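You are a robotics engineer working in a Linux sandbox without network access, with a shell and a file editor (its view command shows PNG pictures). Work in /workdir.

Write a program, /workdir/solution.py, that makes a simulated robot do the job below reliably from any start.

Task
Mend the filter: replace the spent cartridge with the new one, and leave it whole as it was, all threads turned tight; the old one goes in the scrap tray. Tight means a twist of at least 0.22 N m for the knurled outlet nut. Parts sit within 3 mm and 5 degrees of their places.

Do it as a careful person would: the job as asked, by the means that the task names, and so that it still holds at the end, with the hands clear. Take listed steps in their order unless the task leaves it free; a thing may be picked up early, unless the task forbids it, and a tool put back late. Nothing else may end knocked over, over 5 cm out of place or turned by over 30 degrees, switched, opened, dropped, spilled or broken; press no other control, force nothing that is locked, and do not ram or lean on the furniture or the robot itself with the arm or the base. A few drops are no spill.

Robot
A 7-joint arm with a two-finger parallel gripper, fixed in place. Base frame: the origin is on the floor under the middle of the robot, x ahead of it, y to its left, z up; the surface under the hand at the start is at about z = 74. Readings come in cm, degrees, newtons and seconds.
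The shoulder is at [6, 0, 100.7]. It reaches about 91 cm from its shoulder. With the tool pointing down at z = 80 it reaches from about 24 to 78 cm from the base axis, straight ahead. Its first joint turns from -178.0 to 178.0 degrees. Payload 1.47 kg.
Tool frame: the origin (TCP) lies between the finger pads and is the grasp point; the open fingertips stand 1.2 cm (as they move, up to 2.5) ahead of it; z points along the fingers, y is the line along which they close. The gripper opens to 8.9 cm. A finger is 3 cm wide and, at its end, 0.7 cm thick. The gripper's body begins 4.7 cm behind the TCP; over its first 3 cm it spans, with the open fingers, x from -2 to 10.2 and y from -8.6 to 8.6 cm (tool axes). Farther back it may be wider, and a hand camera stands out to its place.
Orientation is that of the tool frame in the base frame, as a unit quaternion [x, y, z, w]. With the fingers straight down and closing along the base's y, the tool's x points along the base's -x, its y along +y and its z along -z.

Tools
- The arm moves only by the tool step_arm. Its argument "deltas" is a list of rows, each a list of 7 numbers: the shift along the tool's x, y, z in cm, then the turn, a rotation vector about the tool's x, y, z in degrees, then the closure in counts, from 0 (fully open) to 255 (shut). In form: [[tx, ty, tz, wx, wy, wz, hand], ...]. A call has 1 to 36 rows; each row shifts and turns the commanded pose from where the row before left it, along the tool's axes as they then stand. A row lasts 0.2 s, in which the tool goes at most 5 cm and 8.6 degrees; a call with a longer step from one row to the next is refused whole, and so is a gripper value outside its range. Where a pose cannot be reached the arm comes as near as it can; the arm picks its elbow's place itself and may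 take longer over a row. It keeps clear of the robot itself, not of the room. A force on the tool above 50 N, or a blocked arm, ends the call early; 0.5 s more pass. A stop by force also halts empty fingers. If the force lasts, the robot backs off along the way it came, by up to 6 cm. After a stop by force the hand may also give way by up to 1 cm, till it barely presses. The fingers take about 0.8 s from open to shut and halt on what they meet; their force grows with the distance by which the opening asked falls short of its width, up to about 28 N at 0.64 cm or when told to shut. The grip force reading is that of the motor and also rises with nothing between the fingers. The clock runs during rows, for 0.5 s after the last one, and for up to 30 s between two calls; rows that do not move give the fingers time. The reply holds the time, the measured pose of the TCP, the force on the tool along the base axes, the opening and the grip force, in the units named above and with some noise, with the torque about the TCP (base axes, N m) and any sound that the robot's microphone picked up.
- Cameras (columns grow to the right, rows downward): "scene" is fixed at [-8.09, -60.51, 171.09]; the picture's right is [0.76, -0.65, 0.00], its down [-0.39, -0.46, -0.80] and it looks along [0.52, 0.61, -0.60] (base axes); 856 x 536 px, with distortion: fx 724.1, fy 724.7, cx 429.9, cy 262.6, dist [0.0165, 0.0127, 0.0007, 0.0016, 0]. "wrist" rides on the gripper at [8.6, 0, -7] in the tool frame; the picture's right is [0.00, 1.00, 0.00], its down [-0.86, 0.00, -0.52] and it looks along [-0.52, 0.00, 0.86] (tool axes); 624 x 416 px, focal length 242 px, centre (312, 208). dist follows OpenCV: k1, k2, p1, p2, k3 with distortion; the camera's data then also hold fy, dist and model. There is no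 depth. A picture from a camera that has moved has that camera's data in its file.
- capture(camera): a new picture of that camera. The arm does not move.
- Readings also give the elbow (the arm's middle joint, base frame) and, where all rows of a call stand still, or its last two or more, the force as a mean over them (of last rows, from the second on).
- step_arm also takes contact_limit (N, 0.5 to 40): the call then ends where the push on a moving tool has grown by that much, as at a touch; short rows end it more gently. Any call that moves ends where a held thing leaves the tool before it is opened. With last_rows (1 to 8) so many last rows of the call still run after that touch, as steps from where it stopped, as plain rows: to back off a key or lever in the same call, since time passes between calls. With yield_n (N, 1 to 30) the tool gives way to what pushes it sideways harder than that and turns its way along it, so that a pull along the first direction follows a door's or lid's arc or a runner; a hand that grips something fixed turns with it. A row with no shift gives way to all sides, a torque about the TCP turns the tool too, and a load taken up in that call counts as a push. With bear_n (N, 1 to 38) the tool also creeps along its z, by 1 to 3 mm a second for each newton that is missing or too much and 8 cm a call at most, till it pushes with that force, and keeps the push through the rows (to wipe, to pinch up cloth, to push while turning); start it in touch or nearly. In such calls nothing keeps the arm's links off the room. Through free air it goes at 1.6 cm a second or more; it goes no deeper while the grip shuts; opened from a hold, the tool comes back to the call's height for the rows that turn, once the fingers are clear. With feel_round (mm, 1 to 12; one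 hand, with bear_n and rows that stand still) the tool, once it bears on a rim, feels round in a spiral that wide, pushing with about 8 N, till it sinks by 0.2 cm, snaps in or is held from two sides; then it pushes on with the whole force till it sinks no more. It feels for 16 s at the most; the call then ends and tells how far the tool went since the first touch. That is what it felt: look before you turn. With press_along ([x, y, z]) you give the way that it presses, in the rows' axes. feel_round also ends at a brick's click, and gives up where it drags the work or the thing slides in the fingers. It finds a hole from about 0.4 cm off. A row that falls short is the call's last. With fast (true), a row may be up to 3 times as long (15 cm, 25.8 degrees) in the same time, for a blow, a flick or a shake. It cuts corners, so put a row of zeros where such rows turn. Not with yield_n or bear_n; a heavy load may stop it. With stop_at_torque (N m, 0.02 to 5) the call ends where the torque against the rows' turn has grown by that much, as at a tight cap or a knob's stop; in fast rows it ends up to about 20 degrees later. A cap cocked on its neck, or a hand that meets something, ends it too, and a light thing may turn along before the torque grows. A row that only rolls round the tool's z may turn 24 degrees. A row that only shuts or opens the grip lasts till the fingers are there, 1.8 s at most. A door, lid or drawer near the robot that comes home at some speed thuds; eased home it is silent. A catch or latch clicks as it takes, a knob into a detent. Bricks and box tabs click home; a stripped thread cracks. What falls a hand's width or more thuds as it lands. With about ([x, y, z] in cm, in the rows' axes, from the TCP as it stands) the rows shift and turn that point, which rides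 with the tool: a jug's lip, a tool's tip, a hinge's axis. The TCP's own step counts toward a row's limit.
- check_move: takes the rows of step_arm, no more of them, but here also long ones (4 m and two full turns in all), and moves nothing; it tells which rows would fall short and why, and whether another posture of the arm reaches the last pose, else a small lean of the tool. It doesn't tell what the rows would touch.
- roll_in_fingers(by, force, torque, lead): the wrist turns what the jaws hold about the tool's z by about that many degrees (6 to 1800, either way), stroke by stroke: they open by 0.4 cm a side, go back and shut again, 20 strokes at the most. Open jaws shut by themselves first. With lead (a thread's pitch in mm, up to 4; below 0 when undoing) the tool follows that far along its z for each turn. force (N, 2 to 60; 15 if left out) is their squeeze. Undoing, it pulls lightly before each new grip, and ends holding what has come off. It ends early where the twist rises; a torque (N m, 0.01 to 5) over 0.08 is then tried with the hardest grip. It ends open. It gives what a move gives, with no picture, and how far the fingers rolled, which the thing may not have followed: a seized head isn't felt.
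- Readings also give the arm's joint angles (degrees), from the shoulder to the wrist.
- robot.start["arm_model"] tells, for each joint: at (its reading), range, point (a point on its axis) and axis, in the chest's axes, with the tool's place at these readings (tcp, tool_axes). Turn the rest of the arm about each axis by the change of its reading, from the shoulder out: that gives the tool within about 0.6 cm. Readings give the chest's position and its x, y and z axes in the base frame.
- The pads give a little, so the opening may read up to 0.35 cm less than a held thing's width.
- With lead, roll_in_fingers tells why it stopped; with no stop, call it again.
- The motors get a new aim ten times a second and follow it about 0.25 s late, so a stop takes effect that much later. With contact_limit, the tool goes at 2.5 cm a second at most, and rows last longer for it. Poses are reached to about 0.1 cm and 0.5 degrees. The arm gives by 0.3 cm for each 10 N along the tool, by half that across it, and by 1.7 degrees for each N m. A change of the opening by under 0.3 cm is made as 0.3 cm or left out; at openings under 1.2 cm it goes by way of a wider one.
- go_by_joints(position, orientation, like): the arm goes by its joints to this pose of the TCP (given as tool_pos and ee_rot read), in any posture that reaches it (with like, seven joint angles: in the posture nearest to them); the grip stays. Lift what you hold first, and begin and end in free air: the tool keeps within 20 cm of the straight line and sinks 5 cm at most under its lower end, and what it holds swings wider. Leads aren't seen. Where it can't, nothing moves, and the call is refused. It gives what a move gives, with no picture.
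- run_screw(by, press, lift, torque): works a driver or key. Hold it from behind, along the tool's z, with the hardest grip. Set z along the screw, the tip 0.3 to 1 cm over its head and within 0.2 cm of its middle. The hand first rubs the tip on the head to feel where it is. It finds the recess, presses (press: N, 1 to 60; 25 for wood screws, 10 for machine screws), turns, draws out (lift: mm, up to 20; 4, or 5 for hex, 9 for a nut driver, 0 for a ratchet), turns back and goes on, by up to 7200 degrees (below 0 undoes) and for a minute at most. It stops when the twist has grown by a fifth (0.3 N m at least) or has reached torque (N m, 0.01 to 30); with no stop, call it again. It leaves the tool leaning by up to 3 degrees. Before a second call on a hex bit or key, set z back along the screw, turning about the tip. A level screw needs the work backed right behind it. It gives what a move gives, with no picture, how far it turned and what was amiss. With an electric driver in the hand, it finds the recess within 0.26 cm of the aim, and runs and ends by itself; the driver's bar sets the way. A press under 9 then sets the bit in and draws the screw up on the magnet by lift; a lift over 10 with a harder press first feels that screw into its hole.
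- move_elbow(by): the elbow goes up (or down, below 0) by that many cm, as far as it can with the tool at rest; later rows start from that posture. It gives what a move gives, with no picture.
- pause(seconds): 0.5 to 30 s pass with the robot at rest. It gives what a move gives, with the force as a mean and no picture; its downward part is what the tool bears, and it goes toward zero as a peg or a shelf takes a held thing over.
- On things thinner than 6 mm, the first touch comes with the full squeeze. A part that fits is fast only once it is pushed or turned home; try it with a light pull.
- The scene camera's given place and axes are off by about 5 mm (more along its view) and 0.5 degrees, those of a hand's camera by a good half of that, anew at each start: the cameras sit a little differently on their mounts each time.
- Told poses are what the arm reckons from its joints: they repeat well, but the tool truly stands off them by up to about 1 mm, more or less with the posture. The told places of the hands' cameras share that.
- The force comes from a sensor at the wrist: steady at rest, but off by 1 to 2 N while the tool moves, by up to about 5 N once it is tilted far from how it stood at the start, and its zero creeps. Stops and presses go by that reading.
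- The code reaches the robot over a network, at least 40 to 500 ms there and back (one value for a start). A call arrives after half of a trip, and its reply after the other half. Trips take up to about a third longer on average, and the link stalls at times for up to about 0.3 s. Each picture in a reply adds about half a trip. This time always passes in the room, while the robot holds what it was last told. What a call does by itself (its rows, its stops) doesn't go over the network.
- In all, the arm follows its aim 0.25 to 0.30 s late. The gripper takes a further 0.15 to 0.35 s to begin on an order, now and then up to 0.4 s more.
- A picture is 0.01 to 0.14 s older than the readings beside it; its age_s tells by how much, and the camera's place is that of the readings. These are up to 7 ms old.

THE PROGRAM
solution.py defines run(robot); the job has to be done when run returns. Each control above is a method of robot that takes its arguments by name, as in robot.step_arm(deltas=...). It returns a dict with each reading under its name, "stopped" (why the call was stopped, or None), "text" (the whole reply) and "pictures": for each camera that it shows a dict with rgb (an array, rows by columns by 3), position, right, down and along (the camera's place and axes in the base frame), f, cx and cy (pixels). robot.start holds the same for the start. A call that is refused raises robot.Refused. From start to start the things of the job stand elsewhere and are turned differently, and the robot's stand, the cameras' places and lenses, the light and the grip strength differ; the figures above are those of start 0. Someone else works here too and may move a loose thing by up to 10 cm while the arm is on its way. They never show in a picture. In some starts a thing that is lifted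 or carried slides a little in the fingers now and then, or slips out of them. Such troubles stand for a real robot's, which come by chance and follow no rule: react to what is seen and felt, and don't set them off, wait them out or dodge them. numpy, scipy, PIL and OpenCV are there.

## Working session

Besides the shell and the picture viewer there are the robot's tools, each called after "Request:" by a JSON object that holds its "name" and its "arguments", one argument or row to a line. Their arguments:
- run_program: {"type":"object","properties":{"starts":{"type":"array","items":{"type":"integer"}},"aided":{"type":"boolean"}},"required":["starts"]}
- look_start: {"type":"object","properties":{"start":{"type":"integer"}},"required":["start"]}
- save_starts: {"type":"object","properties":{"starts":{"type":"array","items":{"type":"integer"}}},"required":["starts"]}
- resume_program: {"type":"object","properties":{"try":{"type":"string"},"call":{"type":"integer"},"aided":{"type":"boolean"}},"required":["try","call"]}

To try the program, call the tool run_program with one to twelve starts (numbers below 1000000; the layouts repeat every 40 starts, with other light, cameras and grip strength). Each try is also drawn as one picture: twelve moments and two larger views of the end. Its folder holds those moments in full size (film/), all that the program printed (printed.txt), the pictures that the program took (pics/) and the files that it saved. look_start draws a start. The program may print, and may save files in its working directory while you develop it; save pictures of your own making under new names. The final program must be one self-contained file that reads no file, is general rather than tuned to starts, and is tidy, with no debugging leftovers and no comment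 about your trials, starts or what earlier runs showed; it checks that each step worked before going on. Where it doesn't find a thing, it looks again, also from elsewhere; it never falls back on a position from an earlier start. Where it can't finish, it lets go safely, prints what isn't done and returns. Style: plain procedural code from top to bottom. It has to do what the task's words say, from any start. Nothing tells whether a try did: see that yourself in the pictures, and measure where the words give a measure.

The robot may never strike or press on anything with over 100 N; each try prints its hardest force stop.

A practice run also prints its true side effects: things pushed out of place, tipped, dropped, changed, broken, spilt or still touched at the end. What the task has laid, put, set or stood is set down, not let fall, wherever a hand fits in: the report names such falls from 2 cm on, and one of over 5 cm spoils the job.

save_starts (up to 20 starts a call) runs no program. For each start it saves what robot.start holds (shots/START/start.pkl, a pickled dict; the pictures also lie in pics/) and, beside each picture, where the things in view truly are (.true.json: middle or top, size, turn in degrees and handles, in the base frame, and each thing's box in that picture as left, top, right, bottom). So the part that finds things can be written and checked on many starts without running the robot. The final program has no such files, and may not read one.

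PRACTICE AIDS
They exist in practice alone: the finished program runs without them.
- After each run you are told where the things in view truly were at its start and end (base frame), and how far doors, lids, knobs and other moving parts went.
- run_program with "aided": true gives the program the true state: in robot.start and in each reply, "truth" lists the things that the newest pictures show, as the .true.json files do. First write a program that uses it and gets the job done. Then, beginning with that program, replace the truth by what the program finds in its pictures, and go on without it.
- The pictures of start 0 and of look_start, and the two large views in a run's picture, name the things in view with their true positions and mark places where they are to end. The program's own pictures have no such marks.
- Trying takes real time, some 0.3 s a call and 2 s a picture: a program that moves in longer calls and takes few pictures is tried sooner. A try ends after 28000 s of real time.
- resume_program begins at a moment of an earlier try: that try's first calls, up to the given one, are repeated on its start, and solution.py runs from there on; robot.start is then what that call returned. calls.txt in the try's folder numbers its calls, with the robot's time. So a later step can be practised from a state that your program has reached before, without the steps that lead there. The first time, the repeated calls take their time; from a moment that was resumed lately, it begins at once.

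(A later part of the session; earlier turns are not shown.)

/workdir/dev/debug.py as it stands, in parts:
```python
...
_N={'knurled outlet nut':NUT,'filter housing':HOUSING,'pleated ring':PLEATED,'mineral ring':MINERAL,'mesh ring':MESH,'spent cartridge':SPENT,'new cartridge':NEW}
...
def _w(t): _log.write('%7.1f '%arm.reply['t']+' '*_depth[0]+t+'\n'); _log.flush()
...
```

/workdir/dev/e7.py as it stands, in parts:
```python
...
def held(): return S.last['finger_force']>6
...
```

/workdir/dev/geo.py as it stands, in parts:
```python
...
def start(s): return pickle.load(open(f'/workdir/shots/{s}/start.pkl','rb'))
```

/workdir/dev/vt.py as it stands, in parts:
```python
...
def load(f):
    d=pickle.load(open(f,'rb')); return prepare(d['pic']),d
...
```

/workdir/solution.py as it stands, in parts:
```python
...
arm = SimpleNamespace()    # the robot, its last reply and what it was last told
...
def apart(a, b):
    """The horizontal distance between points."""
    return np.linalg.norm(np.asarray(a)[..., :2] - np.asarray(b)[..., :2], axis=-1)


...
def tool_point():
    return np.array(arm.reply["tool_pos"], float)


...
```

```bash
cd /workdir
cp solution.py dev/sol_017.py; for s in 44 46 47 48 57; do echo == $s; awk '/> screw_nut_on/{p=1} p' runs/017_start$s/log.txt | grep "roll\|0.10 3\|see_upright" | sed 's/  */ /g; s/J\[[^]]*\]//; s/\[ /[/g; s/ \]/]/g; s/{[^}]*}//' | cut -c1-150; done; grep -h HEARD runs/017_*/log.txt | sed 's/.*HEARD//' | sort | uniq -c
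```

```text
== 44
 857.1 move pose[65.89 18.99 91.04] h18 l0 0.10 3 -> [65.92 18.92 91.74] F[0.2 -0.2 -0.3] M0.01 gap3.19/16  E-14 stopped in row 20: the force on the t
 921.1 roll  -> [65.98 18.94 91.47] F[0.1 -0.3 -0.1] M0.01 gap4.81/0  E-4 
 988.1 roll  -> [65.97 18.96 91.08] F[-0.1 -0.3 -0.2] M0.01 gap4.81/0  E-2 
 1032.0 roll  -> [65.94 18.95 90.87] F[-0.2 -0.4 0.1] M0.01 gap4.84/0  E2 the twist at the wrist rose to the torque asked for
 1047.7 see_upright view62 outlet nut [65.94 18.91 89.45] 0.40 0.70 -> fit[65.93 18.93 89.28] ax[0. 0. 1.] s0.90 sup0.90 hue0.94
== 46
 837.8 move pose[65.99 18.97 91.05] h18 l0 0.10 3 -> [66.03 19.03 91.58] F[1.5 1.8 -3.5] M0.03 gap3.20/17  E-13 stopped in row 20: the force on the to
 901.4 roll  -> [66.02 19.01 91.06] F[0.6 0. -0.4] M0.01 gap4.80/0  E-4 
 967.5 roll  -> [66.05 19.01 90.73] F[0.4 0. -0.3] M0.01 gap4.80/0  E-2 
 1007.9 roll  -> [66.03 18.99 90.63] F[0.5 -0.3 -0.1] M0.02 gap4.84/0  E-0 the twist at the wrist rose to the torque asked for
 1022.8 see_upright view58 outlet nut [65.9 18.94 89.45] 0.40 0.70 -> fit[65.92 18.97 89.3] ax[0. 0. 1.] s0.88 sup0.88 hue0.97
== 47
 850.3 move pose[65.87 -1.07 91.08] h-1 l0 0.10 3 -> [65.83 -1.08 91.62] F[0.8 -0.3 -0.1] M0.02 gap3.44/16  E16 stopped in row 21: the force on the to
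 905.0 roll  -> [65.97 -1.11 91.29] F[-0.2 -0.1 -0.2] M0.00 gap5.12/0  E9 
 969.9 roll  -> [65.97 -1.06 91.02] F[0.1 -0.2 0.2] M0.01 gap5.12/0  E6 
 1017.5 roll  -> [65.98 -1.07 90.97] F[0. -0.4 -0.1] M0.01 gap5.12/0  E1 the twist at the wrist rose to the torque asked for
 1030.9 see_upright view61 outlet nut [65.92 -1.13 89.45] 0.40 0.70 -> fit[65.89 -1.13 89.24] ax[0. 0. 1.] s0.78 sup0.78 hue0.95
== 48
 789.1 move pose[66.09 -1.03 91.05] h-1 l0 0.10 3 -> [66.15 -0.95 91.73] F[0.1 1.3 -0.3] M0.01 gap3.44/16  E16 stopped in row 22: the force on the too
 844.2 roll  -> [65.98 -0.91 91.35] F[0. 0.6 -0.8] M0.00 gap5.16/0  E9 
 910.9 roll  -> [66.06 -0.91 91.06] F[0. 0.8 -1.1] M0.00 gap5.16/0  E6 
 958.6 roll  -> [66.01 -0.9 90.94] F[0.4 0.9 -1.4] M0.00 gap5.12/0  E1 the twist at the wrist rose to the torque asked for
 970.5 see_upright view58 outlet nut [66.05 -0.88 89.45] 0.40 0.70 -> fit[66.06 -0.87 89.26] ax[0. 0. 1.] s0.87 sup0.87 hue0.93
== 57
 884.4 move pose[65.91 8.98 91.13] h9 l0 0.10 3 -> [65.94 9. 91.67] F[-0.4 0.3 0.6] M0.01 gap3.32/19  E-15 stopped in row 20: the force on the tool ch
 949.5 roll  -> [65.99 9.03 91.27] F[0.1 0.2 0.3] M0.02 gap4.91/0  E-3 
 1017.3 roll  -> [65.99 9.05 90.91] F[0. 0.2 0.5] M0.01 gap4.83/0  E-1 
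 1048.8 roll  -> [66.02 9.08 90.75] F[0.1 0.4 0.3] M0.00 gap4.83/0  E3 the twist at the wrist rose to the torque asked for
 1066.5 see_upright view58 outlet nut [65.89 9.06 89.45] 0.40 0.70 -> fit[65.9 9.07 89.27] ax[0. 0. 1.] s0.82 sup0.82 hue0.92
```

```bash
cd /workdir && grep -rh -i -o ".\{30\}thud.\{20\}" runs/*/printed.txt runs/*/log.txt | head -3; grep -c HEARD runs/01[567]_*/log.txt | grep -v ":0"; python3 - <<'E'
import pickle,glob
seen=set()
for f in glob.glob('/workdir/runs/010_start0/snap_*.pkl')[:50]:
    d=pickle.load(open(f,'rb'))['state']; seen|=set(d)
print(seen)
E
for s in 47 45; do n=$(grep -n "not where" runs/017_start$s/log.txt | head -1 | cut -d: -f1); sed -n "$((n-8)),$((n))p" runs/017_start$s/log.txt | grep see_loose | sed 's/  */ /g; s/([^)]*)//' | cut -c1-200; done
```

```text
7.0, 76.7], -29.0, 90) heard: thud | stopped in row 8:
{'chest axes', 'stopped in row 3', 'ee_rot', 'finger_force', 'chest position', 'tool_pos', 'finger_gap', 'moment', 'elbow', 'force', 'text', 't', "joints allow a turn about the tool's z of", 'mean force', 'stopped', 'truth', 'joint angles'}
 795.6 see_loose view56 outlet nut [55.95 6.68 75.15] 1.50 -> fit[53.96 7.87 75.15] ax[ 0. 0. -1.] s0.00 sup0.27 hue0.30
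 803.5 see_loose view56 outlet nut [67.34 16.15 75.15] 1.50 -> fit[68.47 14.61 75.46] ax[ 0.69 0.36 -0.62] s0.00 sup0.14 hue0.29
```

```bash
cd /workdir && for s in 47 45; do n=$(grep -n "not where" runs/017_start$s/log.txt | head -1 | cut -d: -f1); sed -n "$((n)),$((n+14))p" runs/017_start$s/log.txt | grep see_loose | sed 's/  */ /g; s/([^)]*)//' | cut -c1-200; done
cat > dev/sabot.py <<'E'


# ======== development only: the test drops parts itself, to practise the recovery
_rng=[None]; _drops=[0]; _send=send; _TRUE={}
def send(rows,**options):
    if _rng[0] is None: _rng[0]=np.random.default_rng(int(arm.robot.start['pictures']['wrist']['rgb'].sum())+SEED)
    r=_rng[0]; span=np.abs(np.array(rows)[:,:3]).sum()
    if arm.held and span>3 and _drops[0]<MAXDROP and tool_point()[2]>76 and r.random()<PDROP*min(1,span/10) and not (options and np.array(rows)[0,2]>0 and tool_point()[2]<84):
        _drops[0]+=1; k=r.integers(len(rows)); rows=[list(x) for x in rows[:k+5]]
        for x in rows[k:]: x[6]=max(0,arm.closure-22)
        _w('SABOTAGE %s row %d'%(arm.held.name,k))
        _send(rows+[[0]*6+[rows[-1][6]]]*4); _send([[0]*6+[arm.closure]]*4)
        return 'dropped'
    return _send(rows,**options)
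_photo=photo
def photo(camera='wrist'):
    class R:
        def __init__(s,r): s.r=r
        def __getattr__(s,k): return getattr(s.r,k)
        def capture(s,**k):
            x=s.r.capture(**k); t=x.get('truth') or []
            for q in (t.get('things',[]) if isinstance(t,dict) else t):
                if q['name'] in _N and 'centre' in q:
                    now=(q['centre'],q.get('tilt'))
                    if q['centre'][2]<80 and abs(_N[q['name']].height/2+74-q['centre'][2])>.15 or (q.get('tilt') or 0)>5 or _N[q['name']].centre is not None and apart(_N[q['name']].centre,q['centre'])>1.5 and not arm.held:
                        if _TRUE.get(q['name'])!=now: _w('TRUTH %s %s tilt %s yaw %s'%(q['name'],*now,q.get('yaw')))
                        _TRUE[q['name']]=now
            return x
    real=arm.robot; arm.robot=R(real)
    try: return _photo(camera)
    finally: arm.robot=real
E
cat > dev/build.sh <<'E'
#!/bin/bash
# build.sh [final | sabot SEED P MAX]
cat /workdir/src/[a-z]_*.py > /workdir/solution.py
[ "$1" = final ] || cat /workdir/dev/debug.py >> /workdir/solution.py
[ "$1" = sabot ] && { cat /workdir/dev/sabot.py; echo "SEED=$2; PDROP=$3; MAXDROP=$4"; } >> /workdir/solution.py
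python3 -m py_compile /workdir/solution.py && wc -l /workdir/solution.py
E
dev/build.sh sabot 1 0.2 7
```

```text
 810.6 see_loose view57 outlet nut [55.95 6.68 75.15] 12  -> fit[50.43 7.33 75.15] ax[0. 0. 1.] s0.84 sup0.84 hue0.95
 816.5 see_loose view58 outlet nut [50.43 7.33 75.15] 3  -> fit[50.46 7.36 75.15] ax[0. 0. 1.] s0.86 sup0.86 hue0.96
 819.6 see_loose view57 outlet nut [67.34 16.15 75.15] 12  -> fit[74.48 18.56 75.15] ax[0. 0. 1.] s0.80 sup0.80 hue0.94
 824.8 see_loose view58 outlet nut [74.48 18.56 75.15] 3  -> fit[74.46 18.57 75.15] ax[0. 0. 1.] s0.88 sup0.88 hue0.92
1383 /workdir/solution.py
```

Request:
{"name": "run_program", "arguments": {
  "starts": [0,3,7,10,13,19,23,26,28,32,35,36],
  "aided": true
}}

```text
start 0: the program ran to its end; ended at 1386 s after 495 calls; force stops 0; side effects: none; picture: runs/018_start0/film.png
truly, at the start (base frame, cm): new cartridge middle [59.2, 47.5, 75.8], turned 4.0 degrees; mesh ring middle [66.0, 19.0, 82.8], turned -90.0 degrees; mineral ring middle [66.0, 19.0, 84.6], turned -90.0 degrees; pleated ring middle [66.0, 19.0, 86.5], turned -90.0 degrees; filter housing middle [66.0, 19.0, 83.0], turned -90.0 degrees; knurled outlet nut middle [66.0, 19.0, 89.3], turned -90.0 degrees; spent cartridge middle [66.0, 19.0, 80.4], turned -90.0 degrees; scrap tray top [70.1, -9.9, 74.4], turned -115.0 degrees
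truly, at the end (base frame, cm): new cartridge middle [66.0, 19.1, 80.4], turned -21.0 degrees; mesh ring middle [65.9, 19.1, 82.8], turned -85.0 degrees; mineral ring middle [66.0, 19.1, 84.6], turned -87.0 degrees; pleated ring middle [66.0, 19.1, 86.5], turned -87.0 degrees; filter housing middle [66.0, 19.1, 83.0], turned -86.0 degrees; knurled outlet nut middle [66.0, 19.0, 89.2], turned 159.0 degrees; spent cartridge middle [70.5, -9.4, 76.2], turned 100.0 degrees; scrap tray top [70.1, -9.9, 74.4], turned -115.0 degrees; scrap tray middle [70.1, -9.9, 75.5], turned -115.0 degrees; shower filter leaflet middle [89.8, 25.5, 87.3], turned -94.0 degrees
the pleated ring slipped out; looking again
the pleated ring slipped out; looking again
the mineral ring slipped out; looking again
the mineral ring slipped out; looking again
the mineral ring slipped out; looking again
the mesh ring slipped out; looking again
the spent cartridge slipped out; looking again
the nut bears a twist of 0.35 N m
the filter is mended

start 3: the program ran to its end; ended at 716 s after 285 calls; force stops 0; side effects: none; picture: runs/018_start3/film.png
truly, at the start (base frame, cm): new cartridge middle [52.9, 33.8, 75.8], turned -52.0 degrees; mesh ring middle [66.0, 14.0, 82.8], turned -90.0 degrees; mineral ring middle [66.0, 14.0, 84.6], turned -90.0 degrees; pleated ring middle [66.0, 14.0, 86.5], turned -90.0 degrees; filter housing middle [66.0, 14.0, 83.0], turned -90.0 degrees; knurled outlet nut middle [66.0, 14.0, 89.3], turned -90.0 degrees; spent cartridge middle [66.0, 14.0, 80.4], turned -90.0 degrees; scrap tray top [69.5, -10.5, 74.4], turned -54.0 degrees; scrap tray middle [69.5, -10.5, 75.5], turned -54.0 degrees
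truly, at the end (base frame, cm): new cartridge middle [52.9, 33.8, 75.8], turned -52.0 degrees; mesh ring middle [62.0, 4.1, 74.6], turned -100.0 degrees; mineral ring middle [54.0, 10.0, 75.1], turned -92.0 degrees; pleated ring middle [56.4, 26.3, 74.8], turned -25.0 degrees; filter housing middle [50.0, -18.0, 79.1], turned -125.0 degrees; knurled outlet nut middle [62.3, 26.1, 75.1], turned -88.0 degrees; spent cartridge middle [82.0, 3.7, 76.0], turned -4.0 degrees; scrap tray top [69.5, -10.5, 74.4], turned -54.0 degrees; shower filter leaflet middle [93.8, 5.4, 87.3], turned -93.0 degrees; scrap tray middle [69.5, -10.5, 75.5], turned -54.0 degrees
the pleated ring slipped out; looking again
the spent cartridge slipped out; looking again
there is no room to grasp the spent cartridge; looking again
there is no room to grasp the spent cartridge; looking again
there is no room to grasp the spent cartridge; looking again
there is no room to grasp the spent cartridge; looking again
there is no room to grasp the spent cartridge; looking again
there is no room to grasp the spent cartridge; looking again
the fingers did not close on the spent cartridge as they should; looking again
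there is no room to grasp the spent cartridge; looking again
there is no room to grasp the spent cartridge; looking again
there is no room to grasp the spent cartridge; looking again
the fingers did not close on the spent cartridge as they should; looking again
the fingers did not close on the spent cartridge as they should; looking again
there is no room to grasp the spent cartridge; looking again
stopped: a step keeps going wrong; not done: put the spent cartridge in the tray, fit the new cartridge, fit the mesh ring, fit the mineral ring, fit the pleated ring, fit the housing, fit the outlet nut, tighten the nut, check the tray, take the hand away

start 7: the program ran to its end; ended at 1336 s after 453 calls; force stops 0; side effects: none; picture: runs/018_start7/film.png
truly, at the start (base frame, cm): new cartridge middle [68.3, 12.1, 75.8], turned -18.0 degrees; mesh ring middle [66.0, -1.0, 82.8], turned -90.0 degrees; mineral ring middle [66.0, -1.0, 84.6], turned -90.0 degrees; pleated ring middle [66.0, -1.0, 86.5], turned -90.0 degrees; filter housing middle [66.0, -1.0, 83.0], turned -90.0 degrees; knurled outlet nut middle [66.0, -1.0, 89.3], turned -90.0 degrees; spent cartridge middle [66.0, -1.0, 80.4], turned -90.0 degrees; scrap tray top [60.7, -21.5, 74.4], turned -65.0 degrees; scrap tray middle [60.7, -21.5, 75.5], turned -65.0 degrees
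truly, at the end (base frame, cm): new cartridge middle [66.0, -1.0, 80.4], turned -30.0 degrees; mesh ring middle [66.0, -0.9, 82.8], turned -109.0 degrees; mineral ring middle [66.0, -1.0, 84.6], turned -83.0 degrees; pleated ring middle [66.1, -0.9, 86.5], turned 151.0 degrees; filter housing middle [66.0, -0.9, 83.0], turned 150.0 degrees; knurled outlet nut middle [66.0, -1.0, 89.3], turned -91.0 degrees; spent cartridge middle [60.8, -21.3, 76.2], turned -111.0 degrees; scrap tray top [60.7, -21.5, 74.4], turned -65.0 degrees; scrap tray middle [60.7, -21.5, 75.5], turned -65.0 degrees; shower filter leaflet middle [89.3, -4.8, 87.3], turned -90.0 degrees
the pleated ring slipped out; looking again
the spent cartridge slipped out; looking again
the new cartridge slipped out; looking again
the pleated ring slipped out; looking again
the pleated ring slipped out; looking again
the housing slipped out; looking again
the nut bears a twist of 0.39 N m
the filter is mended

start 10: the program ran to its end; ended at 1261 s after 516 calls; force stops 0; side effects: filter bowl was dropped, not set down; picture: runs/018_start10/film.png
truly, at the start (base frame, cm): new cartridge middle [53.9, 3.7, 75.8], turned -141.0 degrees; mesh ring middle [66.0, 9.0, 82.8], turned -90.0 degrees; mineral ring middle [66.0, 9.0, 84.6], turned -90.0 degrees; pleated ring middle [66.0, 9.0, 86.5], turned -90.0 degrees; filter housing middle [66.0, 9.0, 83.0], turned -90.0 degrees; knurled outlet nut middle [66.0, 9.0, 89.3], turned -90.0 degrees; spent cartridge middle [66.0, 9.0, 80.4], turned -90.0 degrees; scrap tray top [61.2, -16.0, 74.4], turned -61.0 degrees
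truly, at the end (base frame, cm): new cartridge middle [66.0, 8.9, 80.4], turned -128.0 degrees; mesh ring middle [66.1, 9.1, 82.8], turned -129.0 degrees; mineral ring middle [66.0, 9.1, 84.6], turned -89.0 degrees; pleated ring middle [66.1, 9.0, 86.5], turned -97.0 degrees; filter housing middle [66.1, 9.0, 83.0], turned -134.0 degrees; knurled outlet nut middle [66.0, 9.0, 89.2], turned -95.0 degrees; spent cartridge middle [61.5, -15.9, 76.2], turned -115.0 degrees; scrap tray top [61.2, -16.0, 74.4], turned -61.0 degrees; scrap tray middle [61.2, -16.0, 75.5], turned -61.0 degrees; shower filter leaflet middle [91.3, -0.2, 87.3], turned -88.0 degrees
the outlet nut slipped out; looking again
the housing slipped out; looking again
the housing slipped out; looking again
the pleated ring slipped out; looking again
the new cartridge slipped out; looking again
the new cartridge slipped out; looking again
the mesh ring slipped out; looking again
the mineral ring slipped out; looking again
the housing slipped out; looking again
the nut bears a twist of 0.57 N m
the filter is mended

start 13: the program ran to its end; ended at 838 s after 459 calls; force stops 0; side effects: none; picture: runs/018_start13/film.png
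truly, at the start (base frame, cm): new cartridge middle [78.1, 24.5, 75.8], turned -129.0 degrees; mesh ring middle [71.0, 14.0, 82.8], turned -90.0 degrees; mineral ring middle [71.0, 14.0, 84.6], turned -90.0 degrees; pleated ring middle [71.0, 14.0, 86.5], turned -90.0 degrees; filter housing middle [71.0, 14.0, 83.0], turned -90.0 degrees; knurled outlet nut middle [71.0, 14.0, 89.3], turned -90.0 degrees; spent cartridge middle [71.0, 14.0, 80.4], turned -90.0 degrees; scrap tray top [74.2, -1.0, 74.4], turned -88.0 degrees
truly, at the end (base frame, cm): new cartridge middle [78.7, 24.4, 75.8], turned -133.0 degrees; mesh ring middle [71.0, 14.0, 82.8], turned -90.0 degrees; mineral ring middle [71.0, 14.0, 84.6], turned -90.0 degrees; pleated ring middle [71.0, 14.0, 86.5], turned -90.0 degrees; filter housing middle [81.3, 36.8, 76.7], turned -136.0 degrees; knurled outlet nut middle [55.1, 20.0, 75.1], turned 62.0 degrees; spent cartridge middle [71.0, 14.0, 80.4], turned -90.0 degrees; scrap tray top [74.2, -1.0, 74.4], turned -88.0 degrees; shower filter leaflet middle [95.5, 13.3, 87.3], turned -90.0 degrees; scrap tray middle [74.2, -1.0, 75.5], turned -88.0 degrees
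the outlet nut slipped out; looking again
the outlet nut slipped out; looking again
the outlet nut slipped out; looking again
the housing slipped out; looking again
there is no room to grasp the housing; looking again
there is no room to grasp the housing; looking again
there is no room to grasp the housing; looking again
there is no room to grasp the housing; looking again
there is no room to grasp the housing; looking again
there is no room to grasp the housing; looking again
there is no room to grasp the housing; looking again
there is no room to grasp the housing; looking again
there is no room to grasp the housing; looking again
there is no room to grasp the housing; looking again
there is no room to grasp the housing; looking again
there is no room to grasp the housing; looking again
there is no room to grasp the housing; looking again
stopped: a step keeps going wrong; not done: take off the housing, take off the pleated ring, take off the mineral ring, take off the mesh ring, put the spent cartridge in the tray, fit the new cartridge, fit the mesh ring, fit the mineral ring, fit the pleated ring, fit the housing, fit the outlet nut, tighten the nut, check the tray, take the hand away

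start 19: the program ran to its end; ended at 993 s after 416 calls; force stops 0; side effects: none; picture: runs/018_start19/film.png
truly, at the start (base frame, cm): new cartridge middle [67.1, 32.7, 75.8], turned 86.0 degrees; mesh ring middle [66.0, 19.0, 82.8], turned -90.0 degrees; mineral ring middle [66.0, 19.0, 84.6], turned -90.0 degrees; pleated ring middle [66.0, 19.0, 86.5], turned -90.0 degrees; filter housing middle [66.0, 19.0, 83.0], turned -90.0 degrees; knurled outlet nut middle [66.0, 19.0, 89.3], turned -90.0 degrees; spent cartridge middle [66.0, 19.0, 80.4], turned -90.0 degrees; scrap tray top [57.0, 5.0, 74.4], turned -115.0 degrees
truly, at the end (base frame, cm): new cartridge middle [47.5, 68.1, 76.1], turned -67.0 degrees; mesh ring middle [65.0, -16.3, 74.6], turned -115.0 degrees; mineral ring middle [39.7, 26.9, 75.1], turned -69.0 degrees; pleated ring middle [45.9, 17.0, 74.8], turned -84.0 degrees; filter housing middle [49.8, 37.0, 79.1], turned -68.0 degrees; knurled outlet nut middle [54.9, 22.7, 75.1], turned 155.0 degrees; spent cartridge middle [57.5, 4.8, 76.2], turned -101.0 degrees; scrap tray middle [57.3, 4.7, 75.5], turned -116.0 degrees; shower filter leaflet middle [89.3, 13.0, 87.3], turned -96.0 degrees
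the outlet nut slipped out; looking again
the outlet nut is not where it was; looking again
the mesh ring slipped out; looking again
the mesh ring slipped out; looking again
the new cartridge slipped out; looking again
the new cartridge was not found; looking again
the fingers did not close on the new cartridge as they should; looking again
the fingers did not close on the new cartridge as they should; looking again
the fingers did not close on the new cartridge as they should; looking again
the fingers did not close on the new cartridge as they should; looking again
the fingers did not close on the new cartridge as they should; looking again
the fingers did not close on the new cartridge as they should; looking again
the fingers did not close on the new cartridge as they should; looking again
the fingers did not close on the new cartridge as they should; looking again
the fingers did not close on the new cartridge as they should; looking again
the fingers did not close on the new cartridge as they should; looking again
the fingers did not close on the new cartridge as they should; looking again
the fingers did not close on the new cartridge as they should; looking again
stopped: a step keeps going wrong; not done: fit the new cartridge, fit the mesh ring, fit the mineral ring, fit the pleated ring, fit the housing, fit the outlet nut, tighten the nut, check the tray, take the hand away

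start 23: the program ran to its end; ended at 1083 s after 437 calls; force stops 0; side effects: none; picture: runs/018_start23/film.png
truly, at the start (base frame, cm): new cartridge middle [51.4, 12.7, 75.8], turned 17.0 degrees; mesh ring middle [66.0, -1.0, 82.8], turned -90.0 degrees; mineral ring middle [66.0, -1.0, 84.6], turned -90.0 degrees; pleated ring middle [66.0, -1.0, 86.5], turned -90.0 degrees; filter housing middle [66.0, -1.0, 83.0], turned -90.0 degrees; knurled outlet nut middle [66.0, -1.0, 89.3], turned -90.0 degrees; spent cartridge middle [66.0, -1.0, 80.4], turned -90.0 degrees; scrap tray top [53.2, -17.4, 74.4], turned -125.0 degrees; scrap tray middle [53.2, -17.4, 75.5], turned -125.0 degrees
truly, at the end (base frame, cm): new cartridge middle [66.1, -1.0, 80.4], turned 0.0 degrees; mesh ring middle [66.1, -1.0, 82.8], turned -84.0 degrees; mineral ring middle [66.0, -1.1, 84.6], turned 11.0 degrees; pleated ring middle [66.1, -1.0, 86.5], turned 100.0 degrees; filter housing middle [66.1, -1.0, 83.0], turned -92.0 degrees; knurled outlet nut middle [66.0, -1.0, 89.3], turned -118.0 degrees; spent cartridge middle [53.4, -17.5, 76.2], turned -111.0 degrees; scrap tray top [53.2, -17.4, 74.4], turned -125.0 degrees; scrap tray middle [53.2, -17.4, 75.5], turned -125.0 degrees; shower filter leaflet middle [83.6, 3.8, 87.3], turned -90.0 degrees
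the pleated ring slipped out; looking again
the mineral ring slipped out; looking again
the mesh ring slipped out; looking again
the mineral ring slipped out; looking again
the mineral ring slipped out; looking again
the mineral ring slipped out; looking again
the nut bears a twist of 0.36 N m
the filter is mended

start 26: the program ran to its end; ended at 1730 s after 623 calls; force stops 0; side effects: none; picture: runs/018_start26/film.png
truly, at the start (base frame, cm): new cartridge middle [74.8, 7.1, 75.8], turned -179.0 degrees; mesh ring middle [66.0, -21.0, 82.8], turned -90.0 degrees; mineral ring middle [66.0, -21.0, 84.6], turned -90.0 degrees; pleated ring middle [66.0, -21.0, 86.5], turned -90.0 degrees; filter housing middle [66.0, -21.0, 83.0], turned -90.0 degrees; knurled outlet nut middle [66.0, -21.0, 89.3], turned -90.0 degrees; spent cartridge middle [66.0, -21.0, 80.4], turned -90.0 degrees; scrap tray top [57.1, -36.5, 74.4], turned -59.0 degrees; scrap tray middle [57.1, -36.5, 75.5], turned -59.0 degrees
truly, at the end (base frame, cm): new cartridge middle [74.8, 7.1, 75.8], turned -179.0 degrees; mesh ring middle [66.1, -21.0, 82.8], turned -90.0 degrees; mineral ring middle [66.1, -21.0, 84.6], turned -90.0 degrees; pleated ring middle [66.0, -20.9, 86.5], turned -90.0 degrees; filter housing middle [66.0, -20.9, 84.5], turned -87.0 degrees; knurled outlet nut middle [62.2, -9.0, 75.1], turned -76.0 degrees; spent cartridge middle [66.1, -21.0, 80.4], turned -90.0 degrees; scrap tray top [57.1, -36.5, 74.4], turned -59.0 degrees; scrap tray middle [57.1, -36.5, 75.5], turned -59.0 degrees; shower filter leaflet middle [90.6, -9.6, 87.3], turned -91.0 degrees
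the housing slipped out; looking again
the housing was not found; looking again
the housing was not found; looking again
the housing was not found; looking again
the housing was not found; looking again
the housing was not found; looking again
the housing was not found; looking again
the housing was not found; looking again
the housing was not found; looking again
the housing was not found; looking again
the housing was not found; looking again
the housing was not found; looking again
the housing was not found; looking again
the housing was not found; looking again
stopped: a step keeps going wrong; not done: take off the housing, take off the pleated ring, take off the mineral ring, take off the mesh ring, put the spent cartridge in the tray, fit the new cartridge, fit the mesh ring, fit the mineral ring, fit the pleated ring, fit the housing, fit the outlet nut, tighten the nut, check the tray, take the hand away

start 28: the program ran to its end; ended at 406 s after 121 calls; force stops 0; side effects: none; picture: runs/018_start28/film.png
truly, at the start (base frame, cm): new cartridge middle [70.2, 14.9, 75.8], turned 145.0 degrees; mesh ring middle [66.0, -1.0, 82.8], turned -90.0 degrees; mineral ring middle [66.0, -1.0, 84.6], turned -90.0 degrees; pleated ring middle [66.0, -1.0, 86.5], turned -90.0 degrees; filter housing middle [66.0, -1.0, 83.0], turned -90.0 degrees; knurled outlet nut middle [66.0, -1.0, 89.3], turned -90.0 degrees; spent cartridge middle [66.0, -1.0, 80.4], turned -90.0 degrees; scrap tray top [65.6, -16.6, 74.4], turned -102.0 degrees
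truly, at the end (base frame, cm): new cartridge middle [70.2, 14.9, 75.8], turned 145.0 degrees; mesh ring middle [66.0, -1.0, 82.8], turned -90.0 degrees; mineral ring middle [66.0, -1.0, 84.6], turned -90.0 degrees; pleated ring middle [66.0, -1.0, 86.5], turned -90.0 degrees; filter housing middle [65.1, 13.2, 76.7], turned -148.0 degrees; knurled outlet nut middle [56.2, 7.0, 75.1], turned 99.0 degrees; spent cartridge middle [66.0, -1.0, 80.4], turned -90.0 degrees; scrap tray top [65.6, -16.6, 74.4], turned -102.0 degrees; shower filter leaflet middle [89.1, 4.9, 87.3], turned -83.0 degrees; scrap tray middle [65.6, -16.6, 75.5], turned -102.0 degrees
the housing slipped out; looking again
there is no room to grasp the housing; looking again
there is no room to grasp the housing; looking again
there is no room to grasp the housing; looking again
there is no room to grasp the housing; looking again
there is no room to grasp the housing; looking again
there is no room to grasp the housing; looking again
there is no room to grasp the housing; looking again
there is no room to grasp the housing; looking again
there is no room to grasp the housing; looking again
there is no room to grasp the housing; looking again
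there is no room to grasp the housing; looking again
there is no room to grasp the housing; looking again
there is no room to grasp the housing; looking again
stopped: a step keeps going wrong; not done: take off the housing, take off the pleated ring, take off the mineral ring, take off the mesh ring, put the spent cartridge in the tray, fit the new cartridge, fit the mesh ring, fit the mineral ring, fit the pleated ring, fit the housing, fit the outlet nut, tighten the nut, check the tray, take the hand away

start 32: the program ran to its end; ended at 950 s after 427 calls; force stops 0; side effects: none; picture: runs/018_start32/film.png
truly, at the start (base frame, cm): new cartridge middle [49.8, -35.6, 75.8], turned -56.0 degrees; mesh ring middle [60.1, -40.3, 82.8], turned -135.0 degrees; mineral ring middle [60.1, -40.3, 84.6], turned -135.0 degrees; pleated ring middle [60.1, -40.3, 86.5], turned -135.0 degrees; filter housing middle [60.1, -40.3, 83.0], turned -135.0 degrees; knurled outlet nut middle [60.1, -40.3, 89.3], turned -135.0 degrees; spent cartridge middle [60.1, -40.3, 80.4], turned -135.0 degrees; scrap tray top [42.4, -50.1, 74.4], turned -156.0 degrees
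truly, at the end (base frame, cm): new cartridge middle [22.5, -35.0, 76.0], turned -174.0 degrees; mesh ring middle [18.2, -35.2, 74.6], turned 141.0 degrees; mineral ring middle [60.0, -16.2, 75.1], turned -117.0 degrees; pleated ring middle [40.3, -30.4, 74.8], turned -140.0 degrees; filter housing middle [66.2, -26.4, 79.1], turned 4.0 degrees; knurled outlet nut middle [50.2, -23.5, 75.1], turned 79.0 degrees; spent cartridge middle [42.5, -50.1, 76.2], turned -151.0 degrees; scrap tray top [42.4, -50.1, 74.4], turned -156.0 degrees; shower filter leaflet middle [81.0, -48.7, 87.3], turned -130.0 degrees; scrap tray middle [42.4, -50.1, 75.5], turned -156.0 degrees
the outlet nut slipped out; looking again
the housing slipped out; looking again
the mineral ring slipped out; looking again
the mesh ring slipped out; looking again
the spent cartridge slipped out; looking again
the new cartridge slipped out; looking again
the fingers did not close on the new cartridge as they should; looking again
the fingers did not close on the new cartridge as they should; looking again
the fingers did not close on the new cartridge as they should; looking again
the fingers did not close on the new cartridge as they should; looking again
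the fingers did not close on the new cartridge as they should; looking again
the fingers did not close on the new cartridge as they should; looking again
the fingers did not close on the new cartridge as they should; looking again
the fingers did not close on the new cartridge as they should; looking again
the fingers did not close on the new cartridge as they should; looking again
the fingers did not close on the new cartridge as they should; looking again
the fingers did not close on the new cartridge as they should; looking again
the fingers did not close on the new cartridge as they should; looking again
the fingers did not close on the new cartridge as they should; looking again
stopped: a step keeps going wrong; not done: fit the new cartridge, fit the mesh ring, fit the mineral ring, fit the pleated ring, fit the housing, fit the outlet nut, tighten the nut, check the tray, take the hand away

start 35: the program ran to its end; ended at 1127 s after 365 calls; force stops 0; side effects: none; picture: runs/018_start35/film.png
truly, at the start (base frame, cm): new cartridge middle [77.4, 14.3, 75.8], turned -40.0 degrees; mesh ring middle [66.0, -1.0, 82.8], turned -90.0 degrees; mineral ring middle [66.0, -1.0, 84.6], turned -90.0 degrees; pleated ring middle [66.0, -1.0, 86.5], turned -90.0 degrees; filter housing middle [66.0, -1.0, 83.0], turned -90.0 degrees; knurled outlet nut middle [66.0, -1.0, 89.3], turned -90.0 degrees; spent cartridge middle [66.0, -1.0, 80.4], turned -90.0 degrees; scrap tray top [66.7, -32.3, 74.4], turned -94.0 degrees
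truly, at the end (base frame, cm): new cartridge middle [66.1, -1.0, 80.4], turned -52.0 degrees; mesh ring middle [65.9, -1.0, 82.8], turned -90.0 degrees; mineral ring middle [66.1, -1.0, 84.6], turned -90.0 degrees; pleated ring middle [66.1, -1.0, 86.5], turned -90.0 degrees; filter housing middle [66.1, -1.0, 83.0], turned -94.0 degrees; knurled outlet nut middle [66.0, -1.0, 89.2], turned -104.0 degrees; spent cartridge middle [66.8, -32.7, 76.2], turned -113.0 degrees; scrap tray top [66.7, -32.3, 74.4], turned -94.0 degrees; scrap tray middle [66.7, -32.3, 75.5], turned -94.0 degrees
the housing slipped out; looking again
the nut bears a twist of 0.61 N m
the filter is mended

start 36: the program ran to its end; ended at 1089 s after 433 calls; force stops 0; side effects: filter mesh on the floor; picture: runs/018_start36/film.png
truly, at the start (base frame, cm): new cartridge middle [48.8, 19.6, 75.8], turned -53.0 degrees; mesh ring middle [66.0, 9.0, 82.8], turned -90.0 degrees; mineral ring middle [66.0, 9.0, 84.6], turned -90.0 degrees; pleated ring middle [66.0, 9.0, 86.5], turned -90.0 degrees; filter housing middle [66.0, 9.0, 83.0], turned -90.0 degrees; knurled outlet nut middle [66.0, 9.0, 89.3], turned -90.0 degrees; spent cartridge middle [66.0, 9.0, 80.4], turned -90.0 degrees; scrap tray top [77.2, -17.1, 74.4], turned -71.0 degrees
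truly, at the end (base frame, cm): 
the outlet nut slipped out; looking again
something is in the way at the place; looking again
the outlet nut slipped out
the outlet nut slipped out; looking again
the pleated ring slipped out; looking again
the mineral ring slipped out; looking again
the mesh ring slipped out; looking again
there is no room to grasp the mesh ring; looking again
there is no room to grasp the mesh ring; looking again
there is no room to grasp the mesh ring; looking again
there is no room to grasp the mesh ring; looking again
there is no room to grasp the mesh ring; looking again
there is no room to grasp the mesh ring; looking again
there is no room to grasp the mesh ring; looking again
there is no room to grasp the mesh ring; looking again
the mesh ring was not found; looking again
there is no room to grasp the mesh ring; looking again
there is no room to grasp the mesh ring; looking again
there is no room to grasp the mesh ring; looking again
there is no room to grasp the mesh ring; looking again
stopped: a step keeps going wrong; not done: take off the mesh ring, put the spent cartridge in the tray, fit the new cartridge, fit the mesh ring, fit the mineral ring, fit the pleated ring, fit the housing, fit the outlet nut, tighten the nut, check the tray, take the hand away
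```

```bash
cd /workdir
cat > dev/last.sh <<'E'
#!/bin/bash
# last.sh run pattern before after : log around first match
n=$(grep -n "$2" /workdir/runs/$1/log.txt | head -1 | cut -d: -f1); sed -n "$((n-$3)),$((n+$4))p" /workdir/runs/$1/log.txt | sed 's/  */ /g; s/J\[[^]]*\]//; s/\[ /[/g; s/ \]/]/g; s/ (\[.*\])//; s/stopped in row \([0-9]*\): the force on the tool changed.*/STOP\1/; s/sup.*hue.*//' | grep -v "^ *[0-9.]* >\|${5:-XXXX}" | cut -c1-170
E
chmod +x dev/last.sh; for s in 19 32; do echo == $s; dev/last.sh 018_start$s "did not close" 14 0; grep TRUTH runs/018_start$s/log.txt | tail -2; done
```

```text
== 19
 771.1 move pose[65.3 18.65 93.59] h17 l47 3.00 -> [65.31 18.61 93.64] F[0. 0.7 -0.4] M-0.06 gap8.87/0  E-19 
 771.1 see_upright view64 new cartridge [66.01 18.87 80.6] 0.40 0.70 -> fit[65.96 18.86 79.68] ax[0. 0. 1.] s0.86 
 771.1 see_upright view64 new cartridge [66.01 18.87 82.] 0.40 0.70 -> fit[65.96 18.86 79.68] ax[0. 0. 1.] s0.86 
 771.1 see_upright view64 new cartridge [66.01 18.87 83.4] 0.40 0.70 -> fit[65.97 19.1 82.23] ax[0. 0. 1.] s0.64 
 771.1 see_upright view64 new cartridge [66.01 18.87 84.8] 0.40 0.70 -> fit[65.94 18.85 84.28] ax[0. 0. 1.] s0.82 
 773.8 set_gap 5.68 -> [65.32 18.6 93.63] F[0. 0.7 -0.4] M-0.06 gap5.68/0  E-19 
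 774.6 move pose[65.34 18.66 93.55] h17 l47 3.00 -> [65.32 18.6 93.63] F[0. 0.7 -0.3] M-0.07 gap5.68/0  E-19 
 778.6 move pose[65.34 18.66 85.38] h17 l47 0.60 5 -> [65.39 18.6 85.42] F[-0.1 0.7 -0.4] M-0.07 gap5.68/0  E-21 
 779.5 move pose[65.31 18.71 85.38] h17 l47 -> [65.36 18.59 85.39] F[-0.3 0.7 -0.3] M-0.07 gap5.68/0  E-21 
 780.3 move pose[65.3 18.76 85.38] h17 l47 -> [65.37 18.76 85.4] F[-0.2 0.6 -0.2] M-0.04 gap5.68/0  E-21 
 781.2 move pose[65.27 18.68 85.38] h17 l47 -> [65.29 18.66 85.4] F[-0.1 0.4 -0.4] M-0.03 gap5.68/0  E-21 
 782.1 move pose[65.32 18.69 85.38] h17 l47 -> [65.37 18.56 85.38] F[-0.2 0.7 -0.3] M-0.06 gap5.68/0  E-21 
 784.2 set_gap 3.75 -> [65.37 18.56 85.38] F[0.1 0.5 -0.4] M-0.04 gap3.81/0  E-21 
 784.2 !! draw_off Mishap('the fingers did not close on the new cartridge as they should')
  666.9   TRUTH spent cartridge [57.5, 4.8, 76.2] tilt 0 yaw -101.0
  698.6    TRUTH new cartridge [47.5, 68.1, 76.1] tilt 90 yaw -67.0
== 32
 711.9 go_home -> [44.45 -28.72 101.94] F[-0.3 0. 0.1] M0.04 gap5.69/0  E23 
 713.9 set_gap 8.90 -> [44.45 -28.73 101.95] F[-0.6 0. 0.] M0.05 gap8.88/0  E23 
 716.0 move pose[59.45 -39.93 93.59] h-37 l47 3.00 -> [59.43 -39.91 93.54] F[-0.7 0.1 0.2] M0.07 gap8.88/0  E20 
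 716.0 TRUTH new cartridge [22.5, -35.0, 76.0] tilt 90 yaw -174.0
 716.0 TRUTH mesh ring [18.2, -35.2, 74.6] tilt 0 yaw 141.0
 716.0 see_upright view50 new cartridge [60.05 -40.38 80.6] 0.40 0.70 -> fit[60.06 -40.34 79.5] ax[0. 0. 1.] s0.92 
 716.0 see_upright view50 new cartridge [60.05 -40.38 82.] 0.40 0.70 -> fit[60.06 -40.34 79.51] ax[0. 0. 1.] s0.92 
 716.0 see_upright view50 new cartridge [60.05 -40.38 83.4] 0.40 0.70 -> fit[60.3 -40.38 82.11] ax[0. 0. 1.] s0.62 
 716.0 see_upright view50 new cartridge [60.05 -40.38 84.8] 0.40 0.70 -> fit[60.08 -40.38 84.06] ax[0. 0. 1.] s0.86 
 718.6 set_gap 5.68 -> [59.44 -39.97 93.52] F[-0.3 -0.3 0.1] M0.08 gap5.69/0  E20 
 719.4 move pose[59.49 -39.96 93.55] h-37 l47 3.00 -> [59.44 -39.97 93.52] F[-0.4 -0.2 0.3] M0.07 gap5.69/0  E20 
 723.4 move pose[59.49 -39.96 85.16] h-37 l47 0.60 5 -> [59.5 -39.94 85.09] F[-0.6 -0.2 0.4] M0.08 gap5.69/0  E21 
 725.5 set_gap 3.75 -> [59.47 -39.97 85.11] F[-0.4 -0.1 0.5] M0.08 gap3.79/0  E21 
 725.5 !! draw_off Mishap('the fingers did not close on the new cartridge as they should')
  716.0   TRUTH new cartridge [22.5, -35.0, 76.0] tilt 90 yaw -174.0
  716.0   TRUTH mesh ring [18.2, -35.2, 74.6] tilt 0 yaw 141.0
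```

```bash
cd /workdir && for s in 3 13 28 36; do echo == $s; dev/last.sh 018_start$s "no room" 9 0 "set_gap\|move"; grep TRUTH runs/018_start$s/log.txt | tail -2; done; echo == 26;  dev/last.sh 018_start26 "SABOT" 3 18 "set_gap\|move";  grep TRUTH runs/018_start26/log.txt | tail -2
```

```text
== 3
 520.0 see_loose view38 spent cartridge [58.28 12.13 89.15] 48 -> fit[82.25 3.83 76.04] ax[0.04 1. 0.] s0.87 
 524.0 see_loose view39 spent cartridge [58.28 12.13 89.15] 48 -> fit[82.12 3.95 76.04] ax[0.03 1. 0.] s0.86 
 527.4 see_loose view40 spent cartridge [82.12 3.95 76.04] 3 -> fit[82.45 3.85 76.04] ax[0.03 1. 0.] s0.73 
 527.4 look_closely -> True
 527.4 !! plan_grasp Mishap('there is no room to grasp the spent cartridge')
  677.7   TRUTH spent cartridge [82.0, 3.8, 76.0] tilt 90 yaw -2.0
  706.6   TRUTH spent cartridge [82.0, 3.7, 76.0] tilt 90 yaw -4.0
== 13
 557.0 reachable (pose[79.2 38.95 98.55] h28 l30, pose[79.2 38.95 85.05] h134 l0, pose[79.2 38.95 77.05] h134 l0) -> False
 557.0 reachable (pose[79.2 38.95 98.55] h-46 l20, pose[79.2 38.95 77.05] h-46 l20) -> False
 557.0 reachable (pose[79.2 38.95 98.55] h28 l30, pose[79.2 38.95 85.05] h-46 l20, pose[79.2 38.95 77.05] h-46 l20) -> False
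 557.0 reachable (pose[79.2 38.95 98.55] h134 l20, pose[79.2 38.95 77.05] h134 l20) -> False
 557.0 reachable (pose[79.2 38.95 98.55] h28 l30, pose[79.2 38.95 85.05] h134 l20, pose[79.2 38.95 77.05] h134 l20) -> False
 557.0 reachable (pose[79.2 38.95 98.55] h-46 l40, pose[79.2 38.95 77.05] h-46 l40) -> False
 557.0 reachable (pose[79.2 38.95 98.55] h28 l30, pose[79.2 38.95 85.05] h-46 l40, pose[79.2 38.95 77.05] h-46 l40) -> False
 557.0 reachable (pose[79.2 38.95 98.55] h-46 l55, pose[79.2 38.95 77.05] h-46 l55) -> False
 557.0 reachable (pose[79.2 38.95 98.55] h28 l30, pose[79.2 38.95 85.05] h-46 l55, pose[79.2 38.95 77.05] h-46 l55) -> False
 557.0 !! plan_grasp Mishap('there is no room to grasp the housing')
  430.8    TRUTH knurled outlet nut [70.5, 28.8, 75.6] tilt 90 yaw 116.0
  544.6    TRUTH filter housing [81.3, 36.8, 76.7] tilt 90 yaw -136.0
== 28
 317.6 TRUTH filter housing [65.1, 13.2, 76.7] tilt 90 yaw -148.0
 317.6 see_loose view14 housing [55.26 22.81 74.] 12 -> fit[65.03 13.27 76.75] ax[-0.53 0.85 0.] s0.81 
 321.6 see_loose view15 housing [65.03 13.27 76.75] 3 -> fit[64.99 13.28 76.75] ax[-0.53 0.85 0.] s0.84 
 321.6 closed_end_match view15 [64.99 13.28 76.75] [-0.53 0.85 0.] -> 0.010402359
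 321.6 closed_end_match view15 [64.99 13.28 76.75] [0.53 -0.85 -0.] -> 0.07792139
 321.6 look_closely -> True
 321.6 !! plan_grasp Mishap('there is no room to grasp the housing')
  317.6    TRUTH filter housing [65.1, 13.2, 76.7] tilt 90 yaw -148.0
== 36
 705.2 see_loose view53 mesh ring [76.72 -1.41 76.04] 6 -> fit[77.76 3.83 76.04] ax[1. 0.02 0.] s0.24 
 705.2 look_closely -> False
 709.3 see_loose view54 mesh ring [84.19 30.33 76.04] 6 -> fit[84.31 30.22 76.04] ax[-0.97 0.22 0.] s0.61 
 709.3 look_closely -> True
 709.3 !! plan_grasp Mishap('there is no room to grasp the mesh ring')
  499.8    TRUTH knurled outlet nut [57.0, 8.9, 75.1] tilt 0 yaw 170.0
  581.2    TRUTH pleated ring [61.2, -18.1, 74.8] tilt 0 yaw -105.0
== 26
 339.0 SABOTAGE housing row 14
 352.7 see_upright view13 housing [66.07 -21.08 83.2] 0.40 0.70 -> fit[65.76 -20.68 84.35] ax[0. 0. 1.] s0.91 
 352.7 see_upright view13 housing [66.07 -21.08 84.6] 0.40 0.70 -> fit[65.76 -20.69 84.34] ax[0. 0. 1.] s0.91 
 352.7 see_upright view13 housing [66.07 -21.08 86.] 0.40 0.70 -> fit[65.94 -20.69 85.09] ax[0. 0. 1.] s0.58 
 352.7 see_upright view13 housing [66.07 -21.08 87.4] 0.40 0.70 -> fit[66.19 -20.99 86.55] ax[0. 0. 1.] s0.51 
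 352.7 see_upright view13 housing [66.07 -21.08 88.8] 0.40 0.70 -> fit[66.46 -21.22 88.16] ax[0. 0. 1.] s0.35 
 352.7 see_upright view13 housing [66.07 -21.08 90.2] 0.40 0.70 -> fit[65.57 -20.91 89.92] ax[0. 0. 1.] s0.27 
 352.7 see_upright view13 housing [66.07 -21.08 91.6] 0.40 0.70 -> fit[65.69 -20.69 91.59] ax[0. 0. 1.] s0.25 
 352.7 see_upright view13 housing [66.07 -21.08 93.] 0.40 0.70 -> fit[66.32 -21.06 92.46] ax[0. 0. 1.] s0.23 
 352.7 see_upright view13 housing [66.07 -21.08 94.4] 0.40 0.70 -> fit[66.06 -21.21 94.58] ax[0. 0. 1.] s0.30 
```

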